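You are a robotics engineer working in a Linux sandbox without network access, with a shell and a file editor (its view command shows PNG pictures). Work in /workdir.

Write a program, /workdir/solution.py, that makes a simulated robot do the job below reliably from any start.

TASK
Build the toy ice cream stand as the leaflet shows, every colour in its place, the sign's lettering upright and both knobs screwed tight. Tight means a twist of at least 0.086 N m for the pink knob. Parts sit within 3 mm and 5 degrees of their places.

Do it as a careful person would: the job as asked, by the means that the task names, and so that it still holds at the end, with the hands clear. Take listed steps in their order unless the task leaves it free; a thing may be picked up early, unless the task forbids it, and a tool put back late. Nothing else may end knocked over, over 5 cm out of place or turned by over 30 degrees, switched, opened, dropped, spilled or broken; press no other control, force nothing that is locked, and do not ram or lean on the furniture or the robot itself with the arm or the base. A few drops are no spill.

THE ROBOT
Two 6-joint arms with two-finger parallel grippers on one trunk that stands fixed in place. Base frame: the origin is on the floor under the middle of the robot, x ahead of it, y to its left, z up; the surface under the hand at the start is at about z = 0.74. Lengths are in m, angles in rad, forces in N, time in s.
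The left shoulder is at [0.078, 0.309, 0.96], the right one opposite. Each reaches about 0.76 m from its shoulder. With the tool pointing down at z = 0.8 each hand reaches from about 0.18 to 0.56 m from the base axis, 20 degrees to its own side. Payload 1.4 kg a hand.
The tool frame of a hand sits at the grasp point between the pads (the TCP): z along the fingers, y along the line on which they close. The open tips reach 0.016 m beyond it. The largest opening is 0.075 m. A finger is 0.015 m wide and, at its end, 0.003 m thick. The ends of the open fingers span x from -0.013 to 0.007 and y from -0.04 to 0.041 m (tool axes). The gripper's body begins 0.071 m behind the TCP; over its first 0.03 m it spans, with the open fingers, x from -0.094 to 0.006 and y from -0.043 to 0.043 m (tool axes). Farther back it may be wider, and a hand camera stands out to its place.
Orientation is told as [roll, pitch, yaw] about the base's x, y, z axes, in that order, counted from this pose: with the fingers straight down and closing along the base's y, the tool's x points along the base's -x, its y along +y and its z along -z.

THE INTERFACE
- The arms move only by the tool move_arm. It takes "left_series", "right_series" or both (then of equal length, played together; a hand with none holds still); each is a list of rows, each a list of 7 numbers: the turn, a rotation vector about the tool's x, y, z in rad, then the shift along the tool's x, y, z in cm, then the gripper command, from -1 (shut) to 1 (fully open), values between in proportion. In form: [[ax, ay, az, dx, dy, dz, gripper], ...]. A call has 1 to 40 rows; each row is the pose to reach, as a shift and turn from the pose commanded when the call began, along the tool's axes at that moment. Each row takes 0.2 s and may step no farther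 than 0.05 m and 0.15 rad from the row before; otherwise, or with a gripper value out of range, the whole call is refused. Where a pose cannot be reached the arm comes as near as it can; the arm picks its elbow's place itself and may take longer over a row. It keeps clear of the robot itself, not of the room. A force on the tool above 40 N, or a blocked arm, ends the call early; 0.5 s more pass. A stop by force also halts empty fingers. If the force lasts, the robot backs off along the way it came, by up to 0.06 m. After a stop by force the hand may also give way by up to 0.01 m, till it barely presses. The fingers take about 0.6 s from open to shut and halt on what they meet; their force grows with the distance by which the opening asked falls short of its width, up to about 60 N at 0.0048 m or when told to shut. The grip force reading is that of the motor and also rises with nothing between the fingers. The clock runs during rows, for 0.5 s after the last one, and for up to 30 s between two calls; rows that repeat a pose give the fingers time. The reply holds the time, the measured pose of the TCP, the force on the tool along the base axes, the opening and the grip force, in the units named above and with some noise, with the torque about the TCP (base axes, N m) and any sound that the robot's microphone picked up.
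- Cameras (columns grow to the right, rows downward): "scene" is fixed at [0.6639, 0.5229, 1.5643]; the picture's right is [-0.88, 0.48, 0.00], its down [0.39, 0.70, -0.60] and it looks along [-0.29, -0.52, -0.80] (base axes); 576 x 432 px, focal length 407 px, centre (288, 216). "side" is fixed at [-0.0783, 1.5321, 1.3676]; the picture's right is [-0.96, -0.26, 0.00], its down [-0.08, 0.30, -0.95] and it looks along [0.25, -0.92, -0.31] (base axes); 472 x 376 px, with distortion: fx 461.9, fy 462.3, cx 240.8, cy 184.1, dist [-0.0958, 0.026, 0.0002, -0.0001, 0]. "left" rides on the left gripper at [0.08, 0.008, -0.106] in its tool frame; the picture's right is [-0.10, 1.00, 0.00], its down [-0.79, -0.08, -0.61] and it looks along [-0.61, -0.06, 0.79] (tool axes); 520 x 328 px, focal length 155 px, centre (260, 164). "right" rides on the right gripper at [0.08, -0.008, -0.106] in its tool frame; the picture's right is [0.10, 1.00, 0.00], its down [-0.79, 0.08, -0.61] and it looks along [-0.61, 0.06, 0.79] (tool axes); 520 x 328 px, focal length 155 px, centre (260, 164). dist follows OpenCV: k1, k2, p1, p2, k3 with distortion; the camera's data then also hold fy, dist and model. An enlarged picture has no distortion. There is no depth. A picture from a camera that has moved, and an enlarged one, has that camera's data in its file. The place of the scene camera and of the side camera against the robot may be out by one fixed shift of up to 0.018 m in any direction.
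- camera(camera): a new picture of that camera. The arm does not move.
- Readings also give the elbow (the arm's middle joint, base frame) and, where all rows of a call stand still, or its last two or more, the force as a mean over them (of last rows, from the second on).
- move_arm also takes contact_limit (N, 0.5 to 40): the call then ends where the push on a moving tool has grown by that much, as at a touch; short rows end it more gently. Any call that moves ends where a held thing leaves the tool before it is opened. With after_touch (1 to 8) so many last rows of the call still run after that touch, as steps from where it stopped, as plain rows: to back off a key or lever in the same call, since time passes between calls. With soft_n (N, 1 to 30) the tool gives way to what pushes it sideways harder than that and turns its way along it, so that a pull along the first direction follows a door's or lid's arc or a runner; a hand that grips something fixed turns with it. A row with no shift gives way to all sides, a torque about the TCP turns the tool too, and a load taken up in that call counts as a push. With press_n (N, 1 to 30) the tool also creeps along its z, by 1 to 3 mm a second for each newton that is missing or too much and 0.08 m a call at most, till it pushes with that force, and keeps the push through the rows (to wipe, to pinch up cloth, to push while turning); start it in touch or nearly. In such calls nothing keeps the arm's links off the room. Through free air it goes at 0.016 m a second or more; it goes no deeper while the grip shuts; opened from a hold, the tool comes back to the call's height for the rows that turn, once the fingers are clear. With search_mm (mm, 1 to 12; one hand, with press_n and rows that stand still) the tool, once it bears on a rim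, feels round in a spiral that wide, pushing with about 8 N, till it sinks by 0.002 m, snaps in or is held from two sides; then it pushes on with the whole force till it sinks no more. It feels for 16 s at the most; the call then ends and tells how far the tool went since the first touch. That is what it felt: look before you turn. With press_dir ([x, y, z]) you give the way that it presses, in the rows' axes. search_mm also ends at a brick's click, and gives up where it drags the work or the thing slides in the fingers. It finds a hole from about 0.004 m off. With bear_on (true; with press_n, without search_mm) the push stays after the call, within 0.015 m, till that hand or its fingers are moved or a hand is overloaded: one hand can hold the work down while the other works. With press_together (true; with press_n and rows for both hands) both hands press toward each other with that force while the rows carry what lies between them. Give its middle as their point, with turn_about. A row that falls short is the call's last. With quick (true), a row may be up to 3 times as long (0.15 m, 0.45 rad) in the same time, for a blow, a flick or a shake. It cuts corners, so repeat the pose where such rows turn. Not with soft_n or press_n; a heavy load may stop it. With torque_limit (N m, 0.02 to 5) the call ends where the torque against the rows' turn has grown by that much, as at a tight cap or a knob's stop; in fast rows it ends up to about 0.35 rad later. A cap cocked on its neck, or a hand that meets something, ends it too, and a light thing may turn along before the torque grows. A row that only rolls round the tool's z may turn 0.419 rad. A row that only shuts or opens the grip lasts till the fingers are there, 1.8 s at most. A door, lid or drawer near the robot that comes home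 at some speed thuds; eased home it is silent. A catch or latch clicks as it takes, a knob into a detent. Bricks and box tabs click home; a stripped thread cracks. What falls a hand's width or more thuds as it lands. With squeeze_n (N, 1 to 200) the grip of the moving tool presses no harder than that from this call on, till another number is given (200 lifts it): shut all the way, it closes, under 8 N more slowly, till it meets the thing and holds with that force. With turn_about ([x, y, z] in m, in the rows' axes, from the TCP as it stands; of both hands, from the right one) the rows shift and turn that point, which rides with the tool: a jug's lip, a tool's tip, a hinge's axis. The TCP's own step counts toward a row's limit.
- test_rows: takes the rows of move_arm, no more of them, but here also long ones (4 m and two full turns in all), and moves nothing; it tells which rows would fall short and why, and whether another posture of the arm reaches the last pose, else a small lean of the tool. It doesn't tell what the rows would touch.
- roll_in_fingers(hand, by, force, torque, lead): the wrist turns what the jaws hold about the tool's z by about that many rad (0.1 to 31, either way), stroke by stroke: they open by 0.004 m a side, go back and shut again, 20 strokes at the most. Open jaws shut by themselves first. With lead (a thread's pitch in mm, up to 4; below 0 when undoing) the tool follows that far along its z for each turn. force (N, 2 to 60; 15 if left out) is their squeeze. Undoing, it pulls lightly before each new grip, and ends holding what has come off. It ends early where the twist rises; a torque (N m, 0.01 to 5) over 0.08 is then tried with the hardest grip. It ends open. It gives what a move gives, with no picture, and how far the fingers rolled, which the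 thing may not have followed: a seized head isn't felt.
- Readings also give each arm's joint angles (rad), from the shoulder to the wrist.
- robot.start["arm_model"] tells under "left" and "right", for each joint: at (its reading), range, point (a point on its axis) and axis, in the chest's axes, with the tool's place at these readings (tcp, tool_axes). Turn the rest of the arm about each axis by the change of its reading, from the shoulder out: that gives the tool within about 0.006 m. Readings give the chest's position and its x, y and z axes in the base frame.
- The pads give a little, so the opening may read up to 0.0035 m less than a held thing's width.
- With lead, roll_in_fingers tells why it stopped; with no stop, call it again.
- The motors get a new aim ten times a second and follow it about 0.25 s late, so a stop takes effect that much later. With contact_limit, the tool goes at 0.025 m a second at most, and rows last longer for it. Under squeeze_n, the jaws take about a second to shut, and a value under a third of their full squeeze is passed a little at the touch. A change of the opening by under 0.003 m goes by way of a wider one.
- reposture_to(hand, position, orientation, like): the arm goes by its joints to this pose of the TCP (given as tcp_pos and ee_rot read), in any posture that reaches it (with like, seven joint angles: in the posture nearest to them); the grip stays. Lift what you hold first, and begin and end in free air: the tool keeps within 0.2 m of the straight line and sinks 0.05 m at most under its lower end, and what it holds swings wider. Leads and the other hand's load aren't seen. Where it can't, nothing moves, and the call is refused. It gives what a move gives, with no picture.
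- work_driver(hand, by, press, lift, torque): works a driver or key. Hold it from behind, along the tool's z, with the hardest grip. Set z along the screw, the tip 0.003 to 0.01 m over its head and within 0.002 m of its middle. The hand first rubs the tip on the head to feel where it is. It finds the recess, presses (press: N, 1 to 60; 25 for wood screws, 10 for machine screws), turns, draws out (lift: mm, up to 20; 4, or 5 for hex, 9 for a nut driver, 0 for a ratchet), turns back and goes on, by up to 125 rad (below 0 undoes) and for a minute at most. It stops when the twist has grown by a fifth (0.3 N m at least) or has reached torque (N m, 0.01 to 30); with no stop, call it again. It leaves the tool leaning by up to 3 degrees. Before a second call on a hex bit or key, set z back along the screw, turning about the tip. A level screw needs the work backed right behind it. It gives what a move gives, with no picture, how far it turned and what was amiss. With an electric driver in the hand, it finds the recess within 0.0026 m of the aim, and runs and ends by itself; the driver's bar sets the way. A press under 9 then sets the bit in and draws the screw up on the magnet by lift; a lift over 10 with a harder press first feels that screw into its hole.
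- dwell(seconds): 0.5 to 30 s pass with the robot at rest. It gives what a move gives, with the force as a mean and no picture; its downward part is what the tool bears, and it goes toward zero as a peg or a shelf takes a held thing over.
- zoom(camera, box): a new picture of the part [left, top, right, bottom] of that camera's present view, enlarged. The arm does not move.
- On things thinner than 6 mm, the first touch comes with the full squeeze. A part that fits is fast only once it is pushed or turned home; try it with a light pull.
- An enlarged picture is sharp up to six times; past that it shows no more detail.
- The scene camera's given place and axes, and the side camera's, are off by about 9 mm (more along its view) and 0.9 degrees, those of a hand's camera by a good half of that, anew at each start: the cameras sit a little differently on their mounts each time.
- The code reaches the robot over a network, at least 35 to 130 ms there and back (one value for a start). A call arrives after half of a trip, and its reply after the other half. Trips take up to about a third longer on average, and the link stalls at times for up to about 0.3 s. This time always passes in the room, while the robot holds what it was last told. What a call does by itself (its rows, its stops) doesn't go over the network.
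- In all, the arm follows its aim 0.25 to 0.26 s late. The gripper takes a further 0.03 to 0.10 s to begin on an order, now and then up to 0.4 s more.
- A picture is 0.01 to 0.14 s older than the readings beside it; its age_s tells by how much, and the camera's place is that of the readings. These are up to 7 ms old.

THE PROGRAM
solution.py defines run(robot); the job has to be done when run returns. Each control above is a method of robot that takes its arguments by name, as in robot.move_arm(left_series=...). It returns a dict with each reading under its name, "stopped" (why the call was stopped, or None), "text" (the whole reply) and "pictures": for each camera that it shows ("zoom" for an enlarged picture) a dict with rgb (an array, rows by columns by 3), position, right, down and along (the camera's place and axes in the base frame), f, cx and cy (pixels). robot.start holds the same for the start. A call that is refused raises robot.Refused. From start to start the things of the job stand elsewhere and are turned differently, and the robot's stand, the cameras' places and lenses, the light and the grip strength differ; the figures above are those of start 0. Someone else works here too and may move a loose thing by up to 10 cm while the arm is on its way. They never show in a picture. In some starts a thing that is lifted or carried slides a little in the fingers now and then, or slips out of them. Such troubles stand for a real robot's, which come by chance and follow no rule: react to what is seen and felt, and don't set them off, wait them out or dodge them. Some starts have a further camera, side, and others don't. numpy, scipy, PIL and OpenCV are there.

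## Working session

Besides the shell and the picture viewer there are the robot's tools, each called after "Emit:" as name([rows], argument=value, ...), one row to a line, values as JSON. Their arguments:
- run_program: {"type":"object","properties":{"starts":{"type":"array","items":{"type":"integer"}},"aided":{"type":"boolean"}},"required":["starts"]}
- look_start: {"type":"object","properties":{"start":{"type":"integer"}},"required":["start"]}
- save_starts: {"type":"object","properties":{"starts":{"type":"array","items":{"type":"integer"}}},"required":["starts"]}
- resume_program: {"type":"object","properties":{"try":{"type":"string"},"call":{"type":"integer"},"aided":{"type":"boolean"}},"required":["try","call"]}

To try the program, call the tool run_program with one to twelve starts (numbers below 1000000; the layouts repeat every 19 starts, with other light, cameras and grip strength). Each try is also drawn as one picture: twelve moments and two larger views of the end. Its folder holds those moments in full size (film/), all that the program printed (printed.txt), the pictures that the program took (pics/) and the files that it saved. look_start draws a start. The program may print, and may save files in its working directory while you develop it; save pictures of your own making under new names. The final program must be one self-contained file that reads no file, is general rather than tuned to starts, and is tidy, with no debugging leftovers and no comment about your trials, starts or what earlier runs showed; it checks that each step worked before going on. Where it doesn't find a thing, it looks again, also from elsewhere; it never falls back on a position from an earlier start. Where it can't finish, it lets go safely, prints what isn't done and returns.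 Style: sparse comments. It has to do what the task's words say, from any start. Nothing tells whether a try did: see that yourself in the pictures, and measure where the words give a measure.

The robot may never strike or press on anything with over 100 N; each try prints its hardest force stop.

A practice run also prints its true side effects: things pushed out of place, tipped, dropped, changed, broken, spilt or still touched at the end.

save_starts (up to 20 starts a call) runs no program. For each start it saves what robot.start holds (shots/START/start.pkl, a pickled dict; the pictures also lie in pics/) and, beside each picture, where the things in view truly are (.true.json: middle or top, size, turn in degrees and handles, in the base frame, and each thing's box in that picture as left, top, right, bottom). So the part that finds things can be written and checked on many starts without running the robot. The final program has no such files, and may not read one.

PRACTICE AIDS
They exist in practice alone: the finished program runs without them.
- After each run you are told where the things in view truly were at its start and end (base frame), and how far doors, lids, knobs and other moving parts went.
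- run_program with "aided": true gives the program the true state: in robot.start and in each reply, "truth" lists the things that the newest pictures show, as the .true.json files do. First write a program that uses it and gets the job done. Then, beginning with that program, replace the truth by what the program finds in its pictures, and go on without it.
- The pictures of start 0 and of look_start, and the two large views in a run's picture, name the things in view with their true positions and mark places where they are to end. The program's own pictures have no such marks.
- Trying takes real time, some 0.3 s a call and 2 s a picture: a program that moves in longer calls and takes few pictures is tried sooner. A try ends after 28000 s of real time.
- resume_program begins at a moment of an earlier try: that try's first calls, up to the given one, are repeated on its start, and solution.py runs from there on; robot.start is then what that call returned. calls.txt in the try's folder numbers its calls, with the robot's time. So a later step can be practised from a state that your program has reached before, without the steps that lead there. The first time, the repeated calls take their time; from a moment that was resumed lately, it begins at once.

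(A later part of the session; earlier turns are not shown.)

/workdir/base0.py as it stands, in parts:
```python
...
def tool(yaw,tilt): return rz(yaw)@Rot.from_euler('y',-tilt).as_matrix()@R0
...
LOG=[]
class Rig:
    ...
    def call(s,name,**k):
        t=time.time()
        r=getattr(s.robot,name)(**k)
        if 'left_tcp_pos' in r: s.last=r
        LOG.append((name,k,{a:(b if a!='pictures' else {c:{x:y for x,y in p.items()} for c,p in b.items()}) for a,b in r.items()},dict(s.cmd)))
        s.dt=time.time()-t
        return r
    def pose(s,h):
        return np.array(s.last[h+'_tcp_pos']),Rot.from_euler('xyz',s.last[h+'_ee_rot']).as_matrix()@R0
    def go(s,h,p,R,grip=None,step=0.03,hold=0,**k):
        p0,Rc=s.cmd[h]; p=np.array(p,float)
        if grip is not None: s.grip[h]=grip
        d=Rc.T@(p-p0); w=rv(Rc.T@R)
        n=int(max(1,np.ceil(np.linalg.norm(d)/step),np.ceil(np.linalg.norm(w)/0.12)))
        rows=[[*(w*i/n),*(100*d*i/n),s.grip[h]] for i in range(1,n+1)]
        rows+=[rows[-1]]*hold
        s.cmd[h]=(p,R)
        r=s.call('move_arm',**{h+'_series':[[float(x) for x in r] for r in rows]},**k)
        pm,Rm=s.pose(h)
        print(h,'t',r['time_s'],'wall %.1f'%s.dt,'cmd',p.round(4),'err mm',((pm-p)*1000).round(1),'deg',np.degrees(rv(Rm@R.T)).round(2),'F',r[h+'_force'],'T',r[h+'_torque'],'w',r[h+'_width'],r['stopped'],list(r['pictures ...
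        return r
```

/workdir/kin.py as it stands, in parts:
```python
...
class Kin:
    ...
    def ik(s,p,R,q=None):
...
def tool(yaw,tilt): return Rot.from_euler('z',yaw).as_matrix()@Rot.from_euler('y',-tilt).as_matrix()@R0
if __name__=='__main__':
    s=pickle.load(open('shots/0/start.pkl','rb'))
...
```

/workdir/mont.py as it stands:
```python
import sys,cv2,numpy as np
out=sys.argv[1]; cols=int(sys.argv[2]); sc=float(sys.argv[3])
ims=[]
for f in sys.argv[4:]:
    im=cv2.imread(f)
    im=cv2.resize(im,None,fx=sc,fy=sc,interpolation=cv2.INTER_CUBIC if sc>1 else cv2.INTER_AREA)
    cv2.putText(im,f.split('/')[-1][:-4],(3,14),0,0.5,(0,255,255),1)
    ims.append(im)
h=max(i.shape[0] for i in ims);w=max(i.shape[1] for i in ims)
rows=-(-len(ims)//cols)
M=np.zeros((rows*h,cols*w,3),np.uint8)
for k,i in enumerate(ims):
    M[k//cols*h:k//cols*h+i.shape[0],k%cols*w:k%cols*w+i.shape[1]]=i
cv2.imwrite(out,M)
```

```bash
cd /workdir; ls runs/003*; cat runs/003*/printed.txt | cut -c1-900
```

```text
calls.txt
film
film.png
log.pkl
pics
printed.txt
solution.py
[{'name': 'toy ice cream counter', 'centre': [0.412, -0.059, 0.758], 'size': [0.28, 0.136, 0.036], 'yaw': -86.0, 'tilt': 0, 'foot_top_z': [0.74, 0.776]}, {'name': 'toy cone', 'centre': [0.278, 0.219, 0.773], 'size': [0.044, 0.044, 0.067], 'yaw': -162.0, 'tilt': 0, 'foot_top_z': [0.74, 0.807]}, {'name': 'pink toy scoop', 'centre': [0.334, -0.287, 0.762], 'size': [0.046, 0.045, 0.045], 'yaw': -108.0, 'tilt': 0, 'foot_top_z': [0.74, 0.785]}, {'name': 'brown toy scoop', 'centre': [0.34, -0.456, 0.762], 'size': [0.046, 0.045, 0.045], 'yaw': 70.0, 'tilt': 0, 'foot_top_z': [0.74, 0.785]}, {'name': 'toy cream swirl', 'centre': [0.604, 0.268, 0.757], 'size': [0.03, 0.029, 0.035], 'yaw': 2.0, 'tilt': 0, 'foot_top_z': [0.74, 0.775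]}, {'name': 'toy cone', 'centre': [0.56, -0.23, 0.773], 'size': [0.044, 0.044, 0.067], 'yaw': 120.0, 'tilt': 0, 'foot_top_z': [0.74, 0.807]}, {'name': 'yellow toy scoop',
['Refused', 'start']
left t 3.0 wall 3.4 cmd [0.28 0.42 0.97] err mm [-1.3  0.6  0.5] deg [ 0.29  0.4  -0.12] F [-2.3, -2.0, -2.2] T [0.05, -0.01, 0.02] w 0.075 None []
time_s: 3.0
left_tcp_pos: [0.2787, 0.4206, 0.9705]
left_ee_rot: [0.005, 0.007, -0.002]
left_force: [-2.3, -2.0, -2.2]
left_torque: [0.05, -0.01, 0.02]
left_width: 0.075
left_gripper_force: 0.0
left_joint angles: [-0.426, 0.068, 0.0, 1.792, 1.285, 1.58, -0.428]
left_elbow: [0.0959, 0.3152, 1.2234]
right_tcp_pos: [0.2886, -0.1659, 1.0207]
right_ee_rot: [0.005, 0.002, 0.0]
right_force: [0.2, -0.2, 0.4]
right_torque: [-0.02, -0.01, -0.02]
right_width: 0.0749
right_gripper_force: 0.0
right_joint angles: [0.454, 0.133, 0.0, 1.522, 1.487, 1.566, 0.454]
right_elbow: [0.1085, -0.274, 1.222]
left joints allow a turn about the tool's z of: [1.571, -2.618]
chest position: [0.0001, 0.0001, 0.96]
chest axes: [[1.0, 0.0, 0.0], [0.0, 1.0, 0.0], [0.0, 0.0, 1.0]]
dict_keys(['stopped', 'text', 'time_s', 'left_tcp_pos', 'left_ee_rot', 'left_force', 'left_torque', 'left_width', 'left_gripper_force', 'left_joint angles', 'left_elbow', 'right_tcp_pos', 'right_ee_rot', 'right_force', 'right_torque', 'right_width', 'right_gripper_force', 'right_joint angles', 'right_elbow', "left joints allow a turn about the tool's z of", 'chest position', 'chest axes', 'truth', 'pictures'])
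right t 4.2 wall 1.4 cmd [ 0.33 -0.17  0.95] err mm [0.2 1.1 0.5] deg [ 0.06 -0.29 -0.11] F [-0.5, 1.0, 0.8] T [0.01, 0.07, -0.02] w 0.0749 None []
 cam 1.3539297580718994
 zoom 1.1894850730895996
right t 5.4 wall 1.9 cmd [ 0.33 -0.1   0.9 ] err mm [-0.7 -0.5 -0.5] deg [-0.22  0.1  -0.29] F [1.3, 2.0, -0.1] T [0.04, 0.07, -0.01] w 0.0749 None []
 cam 1.5955777168273926
 zoom 0.7730185985565186
right t 6.7 wall 1.4 cmd [ 0.38 -0.06  0.86] err mm [ 0.1 -1.3  0.5] deg [ 0.14 -0.25 -0.32] F [-2.0, -1.2, 0.1] T [0.0, -0.04, -0.01] w 0.0749 None []
 cam 1.1895830631256104
 zoom 0.8711745738983154
right t 8.0 wall 1.5 cmd [ 0.38 -0.06  0.86] err mm [ 0.6  0.2 -1.4] deg [-0.2   0.35 -0.09] F [3.2, 2.5, -0.3] T [0.0, 0.06, 0.0] w 0.0749 None []
 cam 1.208939790725708
 zoom 0.8929383754730225
right t 9.7 wall 2.0 cmd [ 0.38 -0.06  0.88] err mm [-0.5  0.6  0.2] deg [0.11 0.   0.21] F [2.4, 0.9, -0.7] T [0.03, 0.07, 0.03] w 0.0749 None []
 cam 1.2130415439605713
 zoom 0.9906690120697021
right t 11.4 wall 2.5 cmd [ 0.38 -0.06  0.88] err mm [0.3 0.  1. ] deg [ 0.39 -0.09 -0.  ] F [-2.1, -2.7, -0.1] T [0.04, -0.01, 0.07] w 0.0749 None []
 cam 1.991849660873413
 zoom 1.0436668395996094
right t 14.8 wall 4.6 cmd [ 0.38 -0.06  0.88] err mm [-0.4  0.5  0.5] deg [-0.21 -0.13  0.03] F [2.3, 1.2, 0.4] T [-0.05, -0.08, -0.07] w 0.0749 None []
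 cam 1.8760406970977783
 zoom 1.0371181964874268
right t 17.0 wall 2.4 cmd [ 0.42 -0.12  0.88] err mm [-0.3  1.  -1.7] deg [-0.31  0.3   0.27] F [-0.6, 0.5, -2.1] T [-0.06, -0.05, 0.02] w 0.0749 None []
 cam 1.5070664882659912
 zoom 0.8211584091186523
right t 18.3 wall 1.5 cmd [ 0.42 -0.12  0.97] err mm [-0.7  0.2 -2.7] deg [-0.22  0.34  0.22] F [3.2, 1.0, 0.1] T [0.01, -0.04, 0.01] w 0.0749 None []
 cam 1.1474614143371582
 zoom 0.7876744270324707
right t 20.0 wall 1.4 cmd [ 0.3  -0.15  0.9 ] err mm [2.2 0.7 1.3] deg [-0.14 -0.44  0.17] F [1.7, 1.2, 0.6] T [-0.02, -0.04, 0.01] w 0.0749 None []
 cam 1.0779201984405518
 zoom 0.8920443058013916
right t 20.8 wall 0.7 cmd [ 0.302 -0.15   0.9  ] err mm [-0.2 -0.7  0.7] deg [-0.3  -0.32  0.04] F [-0.5, 0.3, 0.1] T [-0.01, 0.0, 0.0] w 0.0749 None []
right t 21.6 wall 0.8 cmd [ 0.304 -0.15   0.9  ] err mm [-0.4 -0.5  0.5] deg [-0.3  -0.32  0.04] F [-1.7, -0.5, 0.1] T [-0.02, 0.0, -0.01] w 0.0749 None []
right t 22.4 wall 0.7 cmd [ 0.306 -0.15   0.9  ] err mm [-0.3  0.5  0.8] deg [-0.16 -0.39 -0.05] F [-2.1, -0.4, -0.5] T [0.01, -0.04, -0.03] w 0.0749 None []
right t 23.1 wall 1.2 cmd [ 0.308 -0.15   0.9  ] err mm [-0.4  0.   0.5] deg [-0.15 -0.08 -0.15] F [-1.4, -1.1, -0.2] T [-0.03, -0.05, -0.04] w 0.0749 None []
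right t 23.9 wall 0.6 cmd [ 0.306 -0.15   0.9  ] err mm [1.3 0.2 0.5] deg [-0.15 -0.08 -0.03] F [0.3, 1.3, 0.5] T [-0.01, -0.02, -0.02] w 0.0749 None []
right t 24.6 wall 0.9 cmd [ 0.304 -0.15   0.9  ] err mm [ 1.3 -0.1 -0.5] deg [-0.33  0.09  0.06] F [1.1, 0.1, -0.3] T [-0.02, -0.03, 0.01] w 0.0749 None []
right t 25.4 wall 0.9 cmd [ 0.302 -0.15   0.9  ] err mm [ 0.6 -0.9 -0.9] deg [-0.32  0.22  0.07] F [0.8, 0.1, 1.0] T [0.01, 0.02, 0.04] w 0.0749 None []
right t 26.2 wall 0.9 cmd [ 0.3  -0.15  0.9 ] err mm [ 0.9 -0.8 -0.5] deg [-0.28  0.11  0.07] F [1.1, 0.5, 0.5] T [-0.03, 0.01, 0.03] w 0.0749 None []
right t 26.9 wall 0.8 cmd [ 0.3   -0.148  0.9  ] err mm [-0.2 -0.3 -0.6] deg [-0.18  0.15  0.09] F [-1.3, -0.5, -0.6] T [-0.03, 0.0, 0.07] w 0.0749 None []
right t 27.7 wall 0.7 cmd [ 0.3   -0.146  0.9  ] err mm [-0.9 -0.6 -0.4] deg [-0.18  0.15  0.09] F [-0.5, -0.4, -0.5] T [-0.03, 0.03, -0.01] w 0.0749 None []
right t 28.4 wall 1.5 cmd [ 0.3   -0.144  0.9  ] err mm [-0.3 -0.8 -0.4] deg [-0.03  0.08  0.11] F [-0.3, -0.3, -0.5] T [0.05, 0.0, 0.05] w 0.0749 None []
right t 29.2 wall 0.7 cmd [ 0.3   -0.146  0.9  ] err mm [ 0.   0.7 -0.4] deg [-0.05  0.14 -0.  ] F [0.0, -0.1, 0.3] T [0.0, -0.02, 0.01] w 0.0749 None []
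right t 29.9 wall 0.7 cmd [ 0.3   -0.148  0.9  ] err mm [ 0.   0.8 -0.7] deg [-0.18  0.15 -0.02] F [0.3, 0.8, 0.3] T [-0.02, 0.02, -0.03] w 0.0749 None []
right t 30.7 wall 0.9 cmd [ 0.3  -0.15  0.9 ] err mm [0.8 1.3 0. ] deg [-0.16  0.1  -0.08] F [1.5, 1.7, 0.5] T [0.0, -0.02, -0.04] w 0.0749 None []
right t 31.5 wall 0.8 cmd [ 0.3   -0.15   0.902] err mm [-0.4  0.3 -1.6] deg [-0.21  0.26 -0.14] F [3.0, 1.8, -0.8] T [0.01, -0.03, -0.07] w 0.0749 None []
right t 32.2 wall 0.7 cmd [ 0.3   -0.15   0.904] err mm [-0.9  0.4 -3. ] deg [-0.38  0.38 -0.04] F [-2.9, -1.5, -1.6] T [0.0, 0.01, 0.03] w 0.0749 None []
right t 33.0 wall 0.7 cmd [ 0.3   -0.15   0.906] err mm [-0.7  0.1 -2. ] deg [-0.34  0.27 -0.04] F [-0.5, 0.1, -0.8] T [-0.01, 0.0, 0.0] w 0.0749 None []
right t 33.8 wall 1.2 cmd [ 0.3   -0.15   0.904] err mm [ 0.1  0.2 -0.1] deg [-0.18  0.15 -0.02] F [-0.1, -0.4, -0.4] T [0.0, -0.02, -0.01] w 0.0749 None []
right t 34.7 wall 0.8 cmd [ 0.3   -0.15   0.902] err mm [1.4 0.6 1.5] deg [-0.08 -0.12 -0.14] F [0.2, -0.2, -0.3] T [-0.02, 0.01, -0.04] w 0.0749 None []
right t 35.5 wall 0.7 cmd [ 0.3  -0.15  0.9 ] err mm [0.5 0.6 1.5] deg [-0.08 -0.12 -0.02] F [-0.3, 0.1, 0.8] T [-0.03, 0.0, -0.01] w 0.0749 None []
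right t 37.4 wall 1.3 cmd [ 0.3  -0.15  0.9 ] err mm [0.5 0.6 0.6] deg [ 0.13 -0.04  0.02] F [1.0, -0.7, 0.3] T [0.02, 0.0, -0.01] w 0.0 None []
```

```bash
cd /workdir; P=runs/003_start3/pics; ls $P | grep png | tr '\n' ' '; python3 mont.py v/a.png 4 0.9 $P/00[5-8]_*.png $P/01[5-8]_*.png $P/02[34]_*.png ; python3 mont.py v/b.png 2 1.4 $P/02[1256]_*.png
```

```text
000_left.png 000_right.png 000_scene.png 000_side.png 003_right.png 004_zoom.png 007_right.png 008_zoom.png 010_right.png 011_zoom.png 013_right.png 014_zoom.png 016_right.png 017_zoom.png 020_right.png 021_zoom.png 023_right.png 024_zoom.png 027_right.png 028_zoom.png 030_right.png 031_zoom.png 033_right.png 034_zoom.png 058_zoom.png 059_zoom.png 061_right.png 062_zoom.png 063_zoom.png 
```

View /workdir/v/a.png

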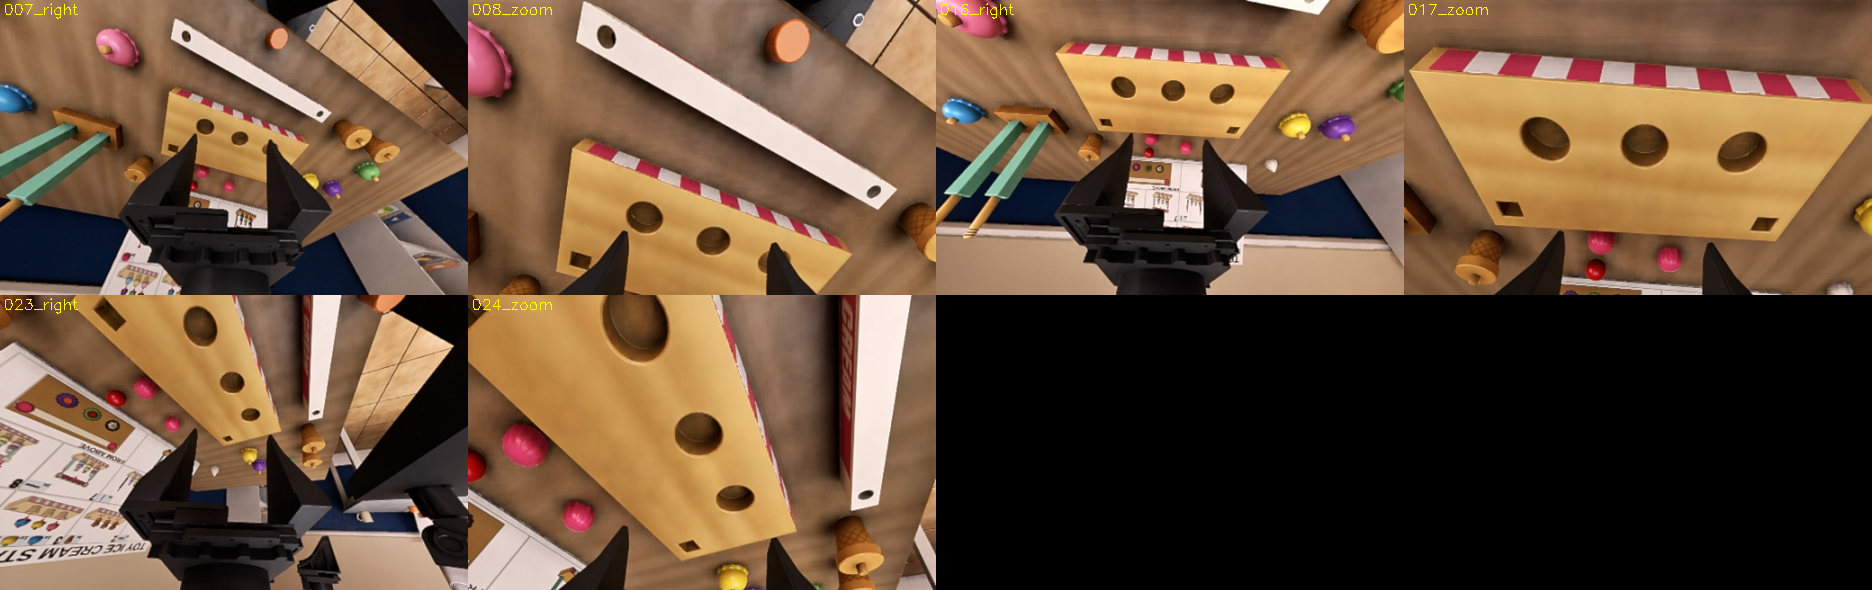

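View /workdir/v/b.png

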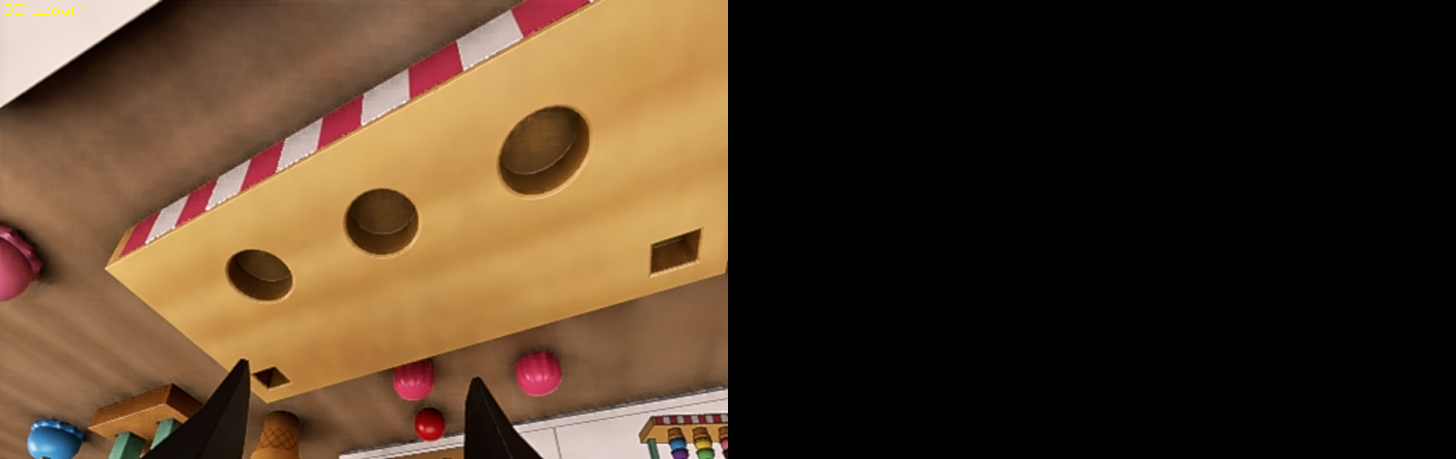

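```bash
cd /workdir; P=runs/003_start3/pics; python3 mont.py v/b.png 2 1.4 $P/05[89]_*.png $P/06[12]_*.png
```

```text
(no output)
```

View /workdir/v/b.png

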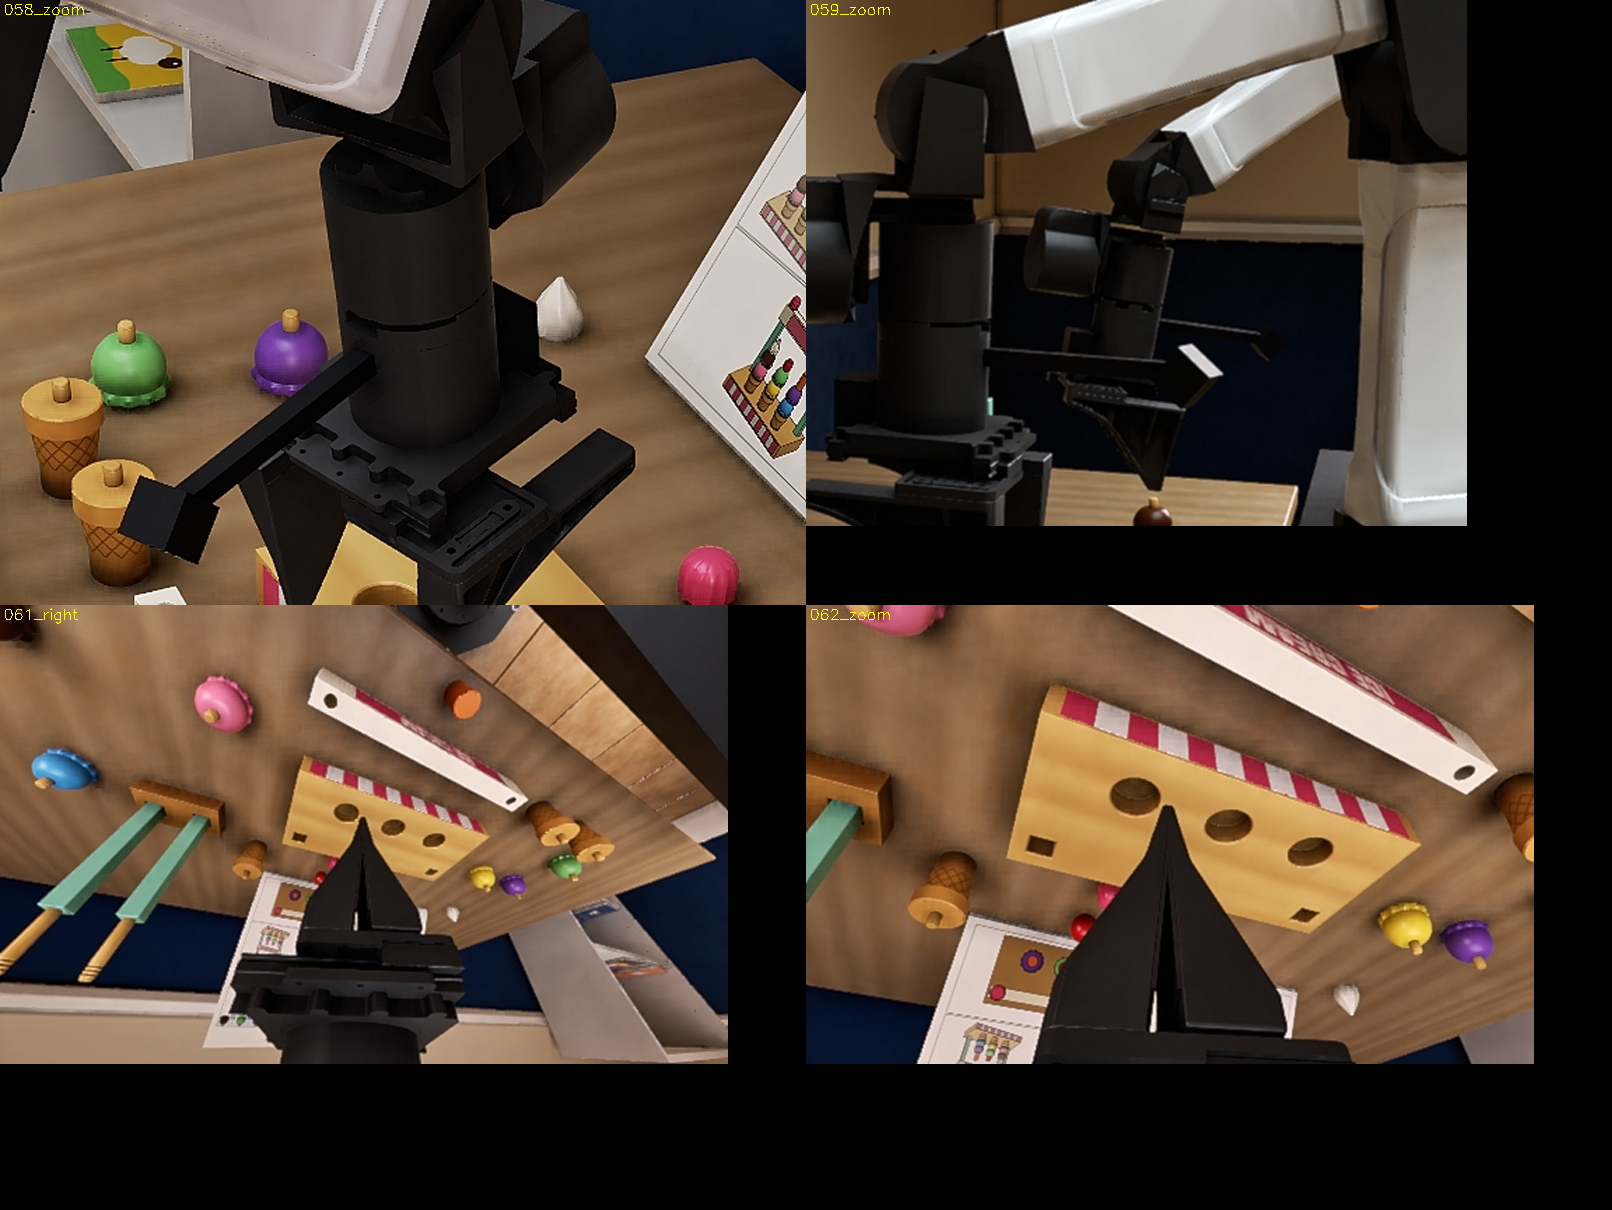

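```bash
cd /workdir; cat > dev.py <<'E'
import numpy as np, cv2, json, pickle
from scipy.spatial.transform import Rotation as Rot
from scipy.optimize import least_squares
def rv(R): return Rot.from_matrix(R).as_rotvec()
def mat(v): return Rot.from_rotvec(v).as_matrix()
def rz(a): return mat([0,0,a])
R0=np.diag([-1.,1,-1])
class View:
    def __init__(s,p):
        s.rgb=p['rgb']; s.C=np.array(p['position'],float)
        s.R=Rot.from_matrix(np.array([p['right'],p['down'],p['along']]).T).as_matrix()
        s.f=p['f']; s.c=np.array([p['cx'],p['cy']])-0.5
    def px(s,P):
        q=(np.asarray(P)-s.C)@s.R
        return s.f*q[...,:2]/q[...,2:]+s.c
    def ray(s,u):
        u=(np.asarray(u,float)-s.c)/s.f
        return np.concatenate([u,np.ones(u.shape[:-1]+(1,))],-1)@s.R.T
    def on(s,u,z):
        d=s.ray(u); return s.C+d*((z-s.C[2])/d[...,2:])
def load(path):
    p=json.load(open(path+'.json')); p['rgb']=cv2.imread(path+'.png')[:,:,::-1].copy(); return View(p)
def rect(v,z,x0,x1,y0,y1,res,yaw=0,o=(0,0)):
    X,Y=np.meshgrid(np.arange(x0,x1,res),np.arange(y1,y0,-res))
    P=np.stack([X,Y,0*X],-1)@rz(yaw).T+[o[0],o[1],z]
    u=v.px(P).astype(np.float32)
    return cv2.remap(v.rgb,u[...,0],u[...,1],cv2.INTER_CUBIC)
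E
python3 - <<'E'
from dev import *
v=load('runs/002_start3/pics/006_zoom')
c=np.array([[437,43],[189,114],[478,485],[762,383]])/1.5
P=v.on(c,0.776);print(P,np.linalg.norm(P-np.roll(P,1,0),axis=1))
yaw=np.arctan2(*(P[2]-P[1])[1::-1]);o=P.mean(0)
print(np.degrees(yaw),o)
for nm,u in dict(h1=(327,172),h2=(400,256),h3=(478,351),s1=(416,77),s2=(688,370)).items():
    print(nm,((v.on(np.array(u)/1.5,0.776)-o)@rz(yaw)*1000).round(1))
for u in [(290,172),(364,172),(390,68),(425,59),(443,85),(408,94),(655,360),(692,348),(722,378),(685,391)]: print(((v.on(np.array(u)/1.5,0.776)-o)@rz(yaw)*1000).round(1))
L=pickle.load(open('runs/003_start3/log.pkl','rb'))
for n,k,r,c in L[:8]: print(n,list(r.keys())[:6],list(r['pictures']))
E
```

```text
[[ 0.45687336  0.08397898  0.776     ]
 [ 0.32444406  0.07540014  0.776     ]
 [ 0.3412042  -0.19948333  0.776     ]
 [ 0.47480491 -0.19073086  0.776     ]] [0.27529445 0.13270688 0.27539395 0.13388709]
-86.51089184052896 [ 0.39933163 -0.05770877  0.776     ]
h1 [-68.8 -28.7   0. ]
h2 [ -0.8 -27.3   0. ]
h3 [ 68.8 -27.6   0. ]
s1 [-117.1   43.2    0. ]
s2 [117.3  44.4   0. ]
[-76.2 -43.8  -0. ]
[-61.4 -13.6   0. ]
[-129.2   35.6    0. ]
[-128.5   54.3    0. ]
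[-105.6   51.6    0. ]
[-106.4   33.2    0. ]
[106.   35.5   0. ]
[106.4  53.4  -0. ]
[127.6  54.2   0. ]
[127.6  36.2   0. ]
move_arm ['stopped', 'text', 'time_s', 'left_tcp_pos', 'left_ee_rot', 'left_force'] []
move_arm ['stopped', 'text', 'time_s', 'left_tcp_pos', 'left_ee_rot', 'left_force'] []
camera ['stopped', 'text', 'taken', 'truth', 'pictures'] ['right']
zoom ['stopped', 'text', '2.00 times; it has an f, cx and cy of its own', 'truth', 'pictures'] ['zoom']
move_arm ['stopped', 'text', 'time_s', 'left_tcp_pos', 'left_ee_rot', 'left_force'] []
camera ['stopped', 'text', 'taken', 'truth', 'pictures'] ['right']
zoom ['stopped', 'text', '2.00 times; it has an f, cx and cy of its own', 'truth', 'pictures'] ['zoom']
move_arm ['stopped', 'text', 'time_s', 'left_tcp_pos', 'left_ee_rot', 'left_force'] []
```

```bash
cd /workdir; cat > e1.py <<'E'
from dev import *
import glob,sys
def sample(img,u):
    u=u.astype(np.float32); sh=u.shape[:-1]
    return cv2.remap(img,u[...,0].reshape(sh[0],-1),u[...,1].reshape(sh[0],-1),cv2.INTER_LINEAR,borderMode=cv2.BORDER_REPLICATE).reshape(*sh,-1)
def seg(a,b,n,m=0.08):
    t=np.linspace(m,1-m,n)[:,None];a=np.array(a);b=np.array(b)
    return a+(b-a)*t,np.tile((b-a)/np.linalg.norm(b-a),(n,1))
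def counter(G):
    hw,hx,hy,hr,sx,sy,sh=G
    P=[];T=[];I=[]
    def poly(c,ns,i):
        for k in range(4):
            p,t=seg(c[k],c[(k+1)%4],ns[k%2]);P.append(p);T.append(t);I.extend([i]*len(p))
    poly([(-.14,-hw,0),(.14,-hw,0),(.14,hw,0),(-.14,hw,0)],(40,20),0)
    a=np.arange(32)*np.pi/16
    for x in(-hx,0,hx):
        P.append(np.c_[x+hr*np.cos(a),hy-hr*np.sin(a),0*a]);T.append(np.c_[-np.sin(a),-np.cos(a),0*a]);I.extend([1]*32)
    for x in(-sx,sx):
        poly([(x-sh,sy-sh,0),(x-sh,sy+sh,0),(x+sh,sy+sh,0),(x+sh,sy-sh,0)],(5,5),2)
    return np.vstack(P),np.vstack(T),np.array(I)
def edges(v,P,T,L):
    img=cv2.GaussianBlur(v.rgb.astype(np.float32),(0,0),max(0.7,L/12))
    u=v.px(P);t=v.px(P+T*1e-4)-u;t/=np.linalg.norm(t,axis=1)[:,None]
    n=np.c_[-t[:,1],t[:,0]]
    s=np.linspace(-L,L,41)
    pr=sum(sample(img,u[:,None]+s[None,:,None]*n[:,None]+k*t[:,None]) for k in(-1.5,0,1.5))/3
    g=np.gradient(pr,s,axis=1)
    sc=-(g[...,0]+g[...,1]-g[...,2])
    sc2=sc*np.exp(-0.5*(s/L)**2)
    k=sc2[:,1:-1].argmax(1)+1;i=np.arange(len(k))
    a,b,c=sc[i,k-1],sc[i,k],sc[i,k+1]
    d=s[k]+np.clip(0.5*(a-c)/np.minimum(a-2*b+c,-1e-6),-1,1)*(s[1]-s[0])
    h,w=img.shape[:2]
    out=sample(img,(u+n*(d+3)[:,None])[:,None])[:,0]
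    ok=(u[:,0]>L)&(u[:,1]>L)&(u[:,0]<w-L)&(u[:,1]<h-L)&(b>3)&(out.max(1)>35)
    return u+n*d[:,None],n,ok
G0=np.array([.068,.07,-.028,.0172,.119,.045,.0108])
def fit(v,R,t,G,Ls=(40,30,20,12,8,5,3,3)):
    P,T,I=counter(G)
    for L in Ls:
        e,n,ok=edges(v,P@R.T+t,T@R.T,L)
        f=lambda x:(((v.px(P@(mat(x[:3])@R).T+t+x[3:])-e)*n).sum(1))[ok]
        x=least_squares(f,np.zeros(6),loss='cauchy',f_scale=L/6).x
        r=f(x);R=mat(x[:3])@R;t=t+x[3:]
    return R,t,e,n,ok,r
if __name__=='__main__':
  fs=['004','008','011','014','017','021','024','028','031','034']
  D=[];ims=[]
  for f in fs:
    v=load(f'runs/003_start3/pics/{f}_zoom')
    R,t,e,n,ok,r=fit(v,rz(np.radians(-86)),np.array([.412,-.059,.776]),G0)
    print(f,ok.sum(),np.median(abs(r)).round(2),((t-[.412,-.059,.776])*1000).round(1),np.degrees(rv(R@rz(np.radians(86)))).round(2))
    D.append((v,R,t,e,n,ok))
    im=v.rgb[:,:,::-1].copy()
    for p in v.px(counter(G0)[0]@R.T+t): cv2.circle(im,tuple(np.int32(p*16)),12,(0,255,0),-1,16,4)
    ims.append(im)
  cv2.imwrite('v/a.png',np.vstack([np.hstack(ims[:3]),np.hstack(ims[3:6]),np.hstack(ims[6:9])]))
  def F(x):
    P=counter(x[:7])[0]
    return np.concatenate([(((v.px(P@(mat(x[7+6*i:10+6*i])@R).T+t+x[10+6*i:13+6*i])-e)*n).sum(1))[ok] for i,(v,R,t,e,n,ok) in enumerate(D)])
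  x=least_squares(F,np.r_[G0,np.zeros(6*len(D))],loss='cauchy',f_scale=.4).x
  print((x[:7]*1000).round(2),np.median(abs(F(x))))
E
python3 e1.py
```

```text
004 249 0.36 [12.1 -4.2 -3.2] [-0.87 -1.22 -1.34]
008 182 0.4 [ 8.6  2.3 -0.6] [-0.67 -0.54 -1.15]
011 202 0.39 [ 6.   5.7 -0. ] [-0.55 -1.36 -1.1 ]
014 215 0.4 [7.  7.5 2.3] [ 0.26 -1.69 -1.56]
017 254 0.33 [9.2 3.6 3.4] [ 0.19 -1.63 -1.58]
021 222 0.41 [9.6 0.3 2.4] [-0.1  -2.31 -1.41]
024 183 0.43 [5.4 6.5 2.2] [ 0.23 -1.4  -1.56]
028 204 0.38 [10.3  4.6  4.6] [ 0.51 -1.17 -2.32]
031 145 0.3 [11.2  4.8  3.7] [ 0.42 -2.38 -2.08]
034 173 0.29 [10.7  1.7  1.3] [-0.14 -1.56 -1.44]
[ 68.24  69.74 -28.73  16.62 118.13  44.46   9.77] 0.17202937003755742
```

View /workdir/v/a.png

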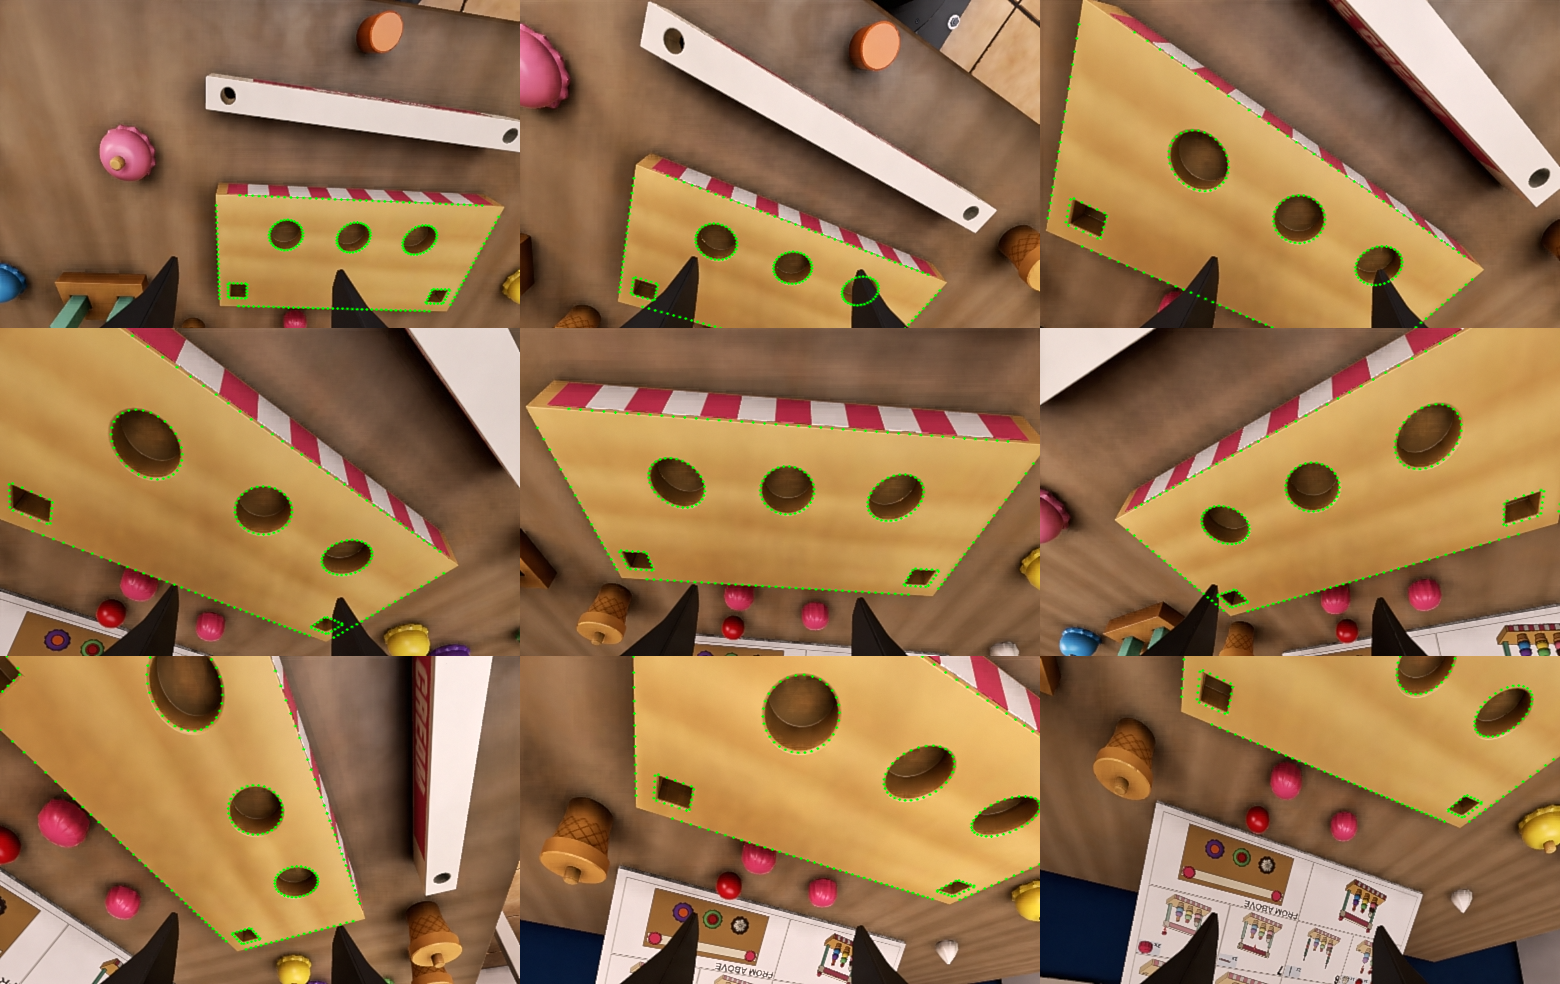

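```bash
cd /workdir; sed -i 's/^        print(h,/        if VERB: print(h,/; s/^LOG=\[\]/LOG=[];VERB=False/' base0.py; cat base0.py > solution.py; sed -n '/^IDX/,/^R0=/p' kin.py >> solution.py; cat >> solution.py <<'E'
def run(robot):
    g=Rig(robot)
    D=np.radians
    c=[t for t in robot.start['truth'] if 'counter' in t['name']][0]
    cc=np.array(c['centre'])+[0,0,.018]
    cor=np.array([[x,y,0] for x in(-.15,.15) for y in(-.08,.08)])@rz(D(c['yaw'])).T+cc
    rng=np.random.default_rng(1)
    def shot(h):
        p,R=g.pose(h); sg=1 if h=='left' else -1
        C=p+R@[.08,.008*sg,-.106]; M=R@np.array([[-.1*sg,1,0],[-.79,-.08*sg,-.61],[-.61,-.06*sg,.79]]).T
        q=(cor-C)@M; u=155*q[:,:2]/np.maximum(q[:,2:],.02)+[260,164]
        lo=np.clip(u.min(0)-10,0,[400,250]);hi=np.clip(u.max(0)+10,lo+50,[520,260+60])
        g.call('zoom',camera=h,box=[int(x) for x in(*lo,*hi)])
    g.go('left',[0.28,0.42,0.99],tool(0,0)); g.go('right',[0.28,-0.42,0.99],tool(0,0))
    for h,sg in(('right',-1),('left',1)):
        K=Kin(robot.start['arm_model'][h]); n=0
        while n<26:
            p=np.array([rng.uniform(.28,.52),sg*rng.uniform(-.08,.32),rng.uniform(.85,1.02)])
            if h=='right' and p[1]<-.1 and p[0]>.33: continue
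            rad=np.arctan2(p[1]-.3*sg,p[0]-.06)
            R=tool(rad+rng.uniform(-.7,.7),rng.uniform(0,.7))
            if K.ik(p,R)[1]>1e-4 or (p+R@[.09,0,-.12])[2]<.89 or (p+R@[.09,0,-.12])[0]<.2: continue
            C=p+R@[.08,0,-.106]; d=(cc-C)@R@np.array([[0,1,0],[-.79,0,-.61],[-.61,0,.79]]).T
            if abs(d[0]/d[2])>1.1 or d[1]/d[2]>.1 or d[1]/d[2]<-.8 or d[2]<0: continue
            if n==0: g.go(h,[0.28,0.2*sg,0.99],tool(0,0))
            g.go(h,p,R,hold=1); shot(h); n+=1
            if n==10:
                for d in np.repeat(np.array([[1,0,0],[-1,0,0],[0,1,0],[0,-1,0],[0,0,1],[0,0,-1]]),2,0):
                    p=p+d*.003; g.go(h,p,R,hold=1); shot(h)
        g.go(h,[0.28,0.2*sg,0.99],tool(0,0));g.go(h,[0.28,0.42*sg,0.99],tool(0,0))
    pickle.dump((robot.start,LOG),open('log.pkl','wb'))
E
```

```text
(no output)
```

Emit:
run_program(starts=[2,8], aided=true)

```text
start 2: the program ran to its end; ended at 163 s after 160 calls; force stops 0; side effects: none; picture: runs/004_start2/film.png
truly, at the start (base frame, m): toy ice cream counter middle [0.403, -0.058, 0.758], turned -87.0 degrees; toy cone middle [0.622, -0.095, 0.773], turned 149.0 degrees; pink toy scoop middle [0.359, -0.313, 0.762], turned -170.0 degrees; brown toy scoop middle [0.402, -0.437, 0.762], turned 62.0 degrees; toy cream swirl middle [0.497, 0.115, 0.757], turned 180.0 degrees; toy cone middle [0.534, -0.193, 0.773], turned -70.0 degrees; yellow toy scoop middle [0.569, 0.13, 0.762], turned 112.0 degrees; green toy scoop middle [0.265, 0.108, 0.762], turned -113.0 degrees; toy cherry middle [0.599, -0.235, 0.754], turned -89.0 degrees; toy cone middle [0.437, 0.187, 0.773], turned -53.0 degrees; blue toy scoop middle [0.612, -0.372, 0.762], turned -140.0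 degrees; purple toy scoop middle [0.563, 0.207, 0.762], turned 111.0 degrees; toy toffee stick middle [0.266, -0.323, 0.759], turned -66.0 degrees; green post middle [0.487, -0.27, 0.851], turned -88.0 degrees; green post middle [0.49, -0.326, 0.851], turned -88.0 degrees; ice cream sign middle [0.251, -0.107, 0.76], turned -97.0 degrees
truly, at the end (base frame, m): toy ice cream counter middle [0.403, -0.058, 0.758], turned -87.0 degrees; toy cone middle [0.622, -0.095, 0.773], turned 149.0 degrees; pink toy scoop middle [0.359, -0.313, 0.762], turned -170.0 degrees; brown toy scoop middle [0.402, -0.437, 0.762], turned 62.0 degrees; toy cream swirl middle [0.497, 0.115, 0.757], turned 180.0 degrees; toy cone middle [0.534, -0.193, 0.773], turned -70.0 degrees; yellow toy scoop middle [0.569, 0.13, 0.762], turned 112.0 degrees; green toy scoop middle [0.265, 0.108, 0.762], turned -113.0 degrees; toy cherry middle [0.599, -0.235, 0.754], turned -89.0 degrees; toy cone middle [0.437, 0.187, 0.773], turned -53.0 degrees; blue toy scoop middle [0.612, -0.372, 0.762], turned -140.0 degrees; purple toy scoop middle [0.563, 0.207, 0.762], turned 111.0 degrees; toy toffee stick middle [0.266, -0.323, 0.759], turned -66.0 degrees; green post middle [0.487, -0.27, 0.851], turned -88.0 degrees; green post middle [0.49, -0.326, 0.851], turned -88.0 degrees; ice cream sign middle [0.251, -0.107, 0.76], turned -97.0 degrees

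start 8: the program ran to its end; ended at 157 s after 160 calls; force stops 0; side effects: none; picture: runs/004_start8/film.png
truly, at the start (base frame, m): toy ice cream counter middle [0.439, -0.044, 0.758], turned -88.0 degrees; toy cone middle [0.571, 0.092, 0.773], turned -32.0 degrees; pink toy scoop middle [0.362, -0.458, 0.762], turned 70.0 degrees; brown toy scoop middle [0.237, -0.187, 0.762], turned -83.0 degrees; toy cream swirl middle [0.424, 0.144, 0.757], turned -14.0 degrees; toy cone middle [0.386, -0.308, 0.773], turned 50.0 degrees; yellow toy scoop middle [0.579, -0.023, 0.762], turned -95.0 degrees; green toy scoop middle [0.248, 0.203, 0.762], turned -83.0 degrees; toy cherry middle [0.315, -0.269, 0.754], turned -102.0 degrees; toy cone middle [0.484, 0.227, 0.773], turned 44.0 degrees; blue toy scoop middle [0.601, -0.104, 0.762], turned -99.0 degrees; purple toy scoop middle [0.318, 0.324, 0.762], turned 90.0 degrees; toy toffee stick middle [0.58, -0.395, 0.759], turned -51.0 degrees; green post middle [0.562, -0.273, 0.851], turned -110.0 degrees; green post middle [0.543, -0.326, 0.851], turned -110.0 degrees; ice cream sign middle [0.327, -0.033, 0.76], turned -90.0 degrees
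truly, at the end (base frame, m): toy ice cream counter middle [0.439, -0.044, 0.758], turned -88.0 degrees; toy cone middle [0.571, 0.092, 0.773], turned -32.0 degrees; pink toy scoop middle [0.362, -0.458, 0.762], turned 70.0 degrees; brown toy scoop middle [0.237, -0.187, 0.762], turned -83.0 degrees; toy cream swirl middle [0.424, 0.144, 0.757], turned -14.0 degrees; toy cone middle [0.386, -0.308, 0.773], turned 50.0 degrees; yellow toy scoop middle [0.579, -0.023, 0.762], turned -95.0 degrees; green toy scoop middle [0.248, 0.203, 0.762], turned -83.0 degrees; toy cherry middle [0.315, -0.269, 0.754], turned -102.0 degrees; toy cone middle [0.484, 0.227, 0.773], turned 44.0 degrees; blue toy scoop middle [0.601, -0.104, 0.762], turned -99.0 degrees; purple toy scoop middle [0.318, 0.324, 0.762], turned 90.0 degrees; toy toffee stick middle [0.58, -0.395, 0.759], turned -51.0 degrees; green post middle [0.562, -0.273, 0.851], turned -110.0 degrees; green post middle [0.543, -0.326, 0.851], turned -110.0 degrees; ice cream sign middle [0.327, -0.033, 0.76], turned -90.0 degrees
```

```bash
cd /workdir; ls -la runs/00[45]*/log.pkl
```

```text
-rw-r--r-- 1 agent agent 41814861 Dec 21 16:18 runs/004_start2/log.pkl
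-rw-r--r-- 1 agent agent 41815776 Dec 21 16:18 runs/004_start8/log.pkl
```

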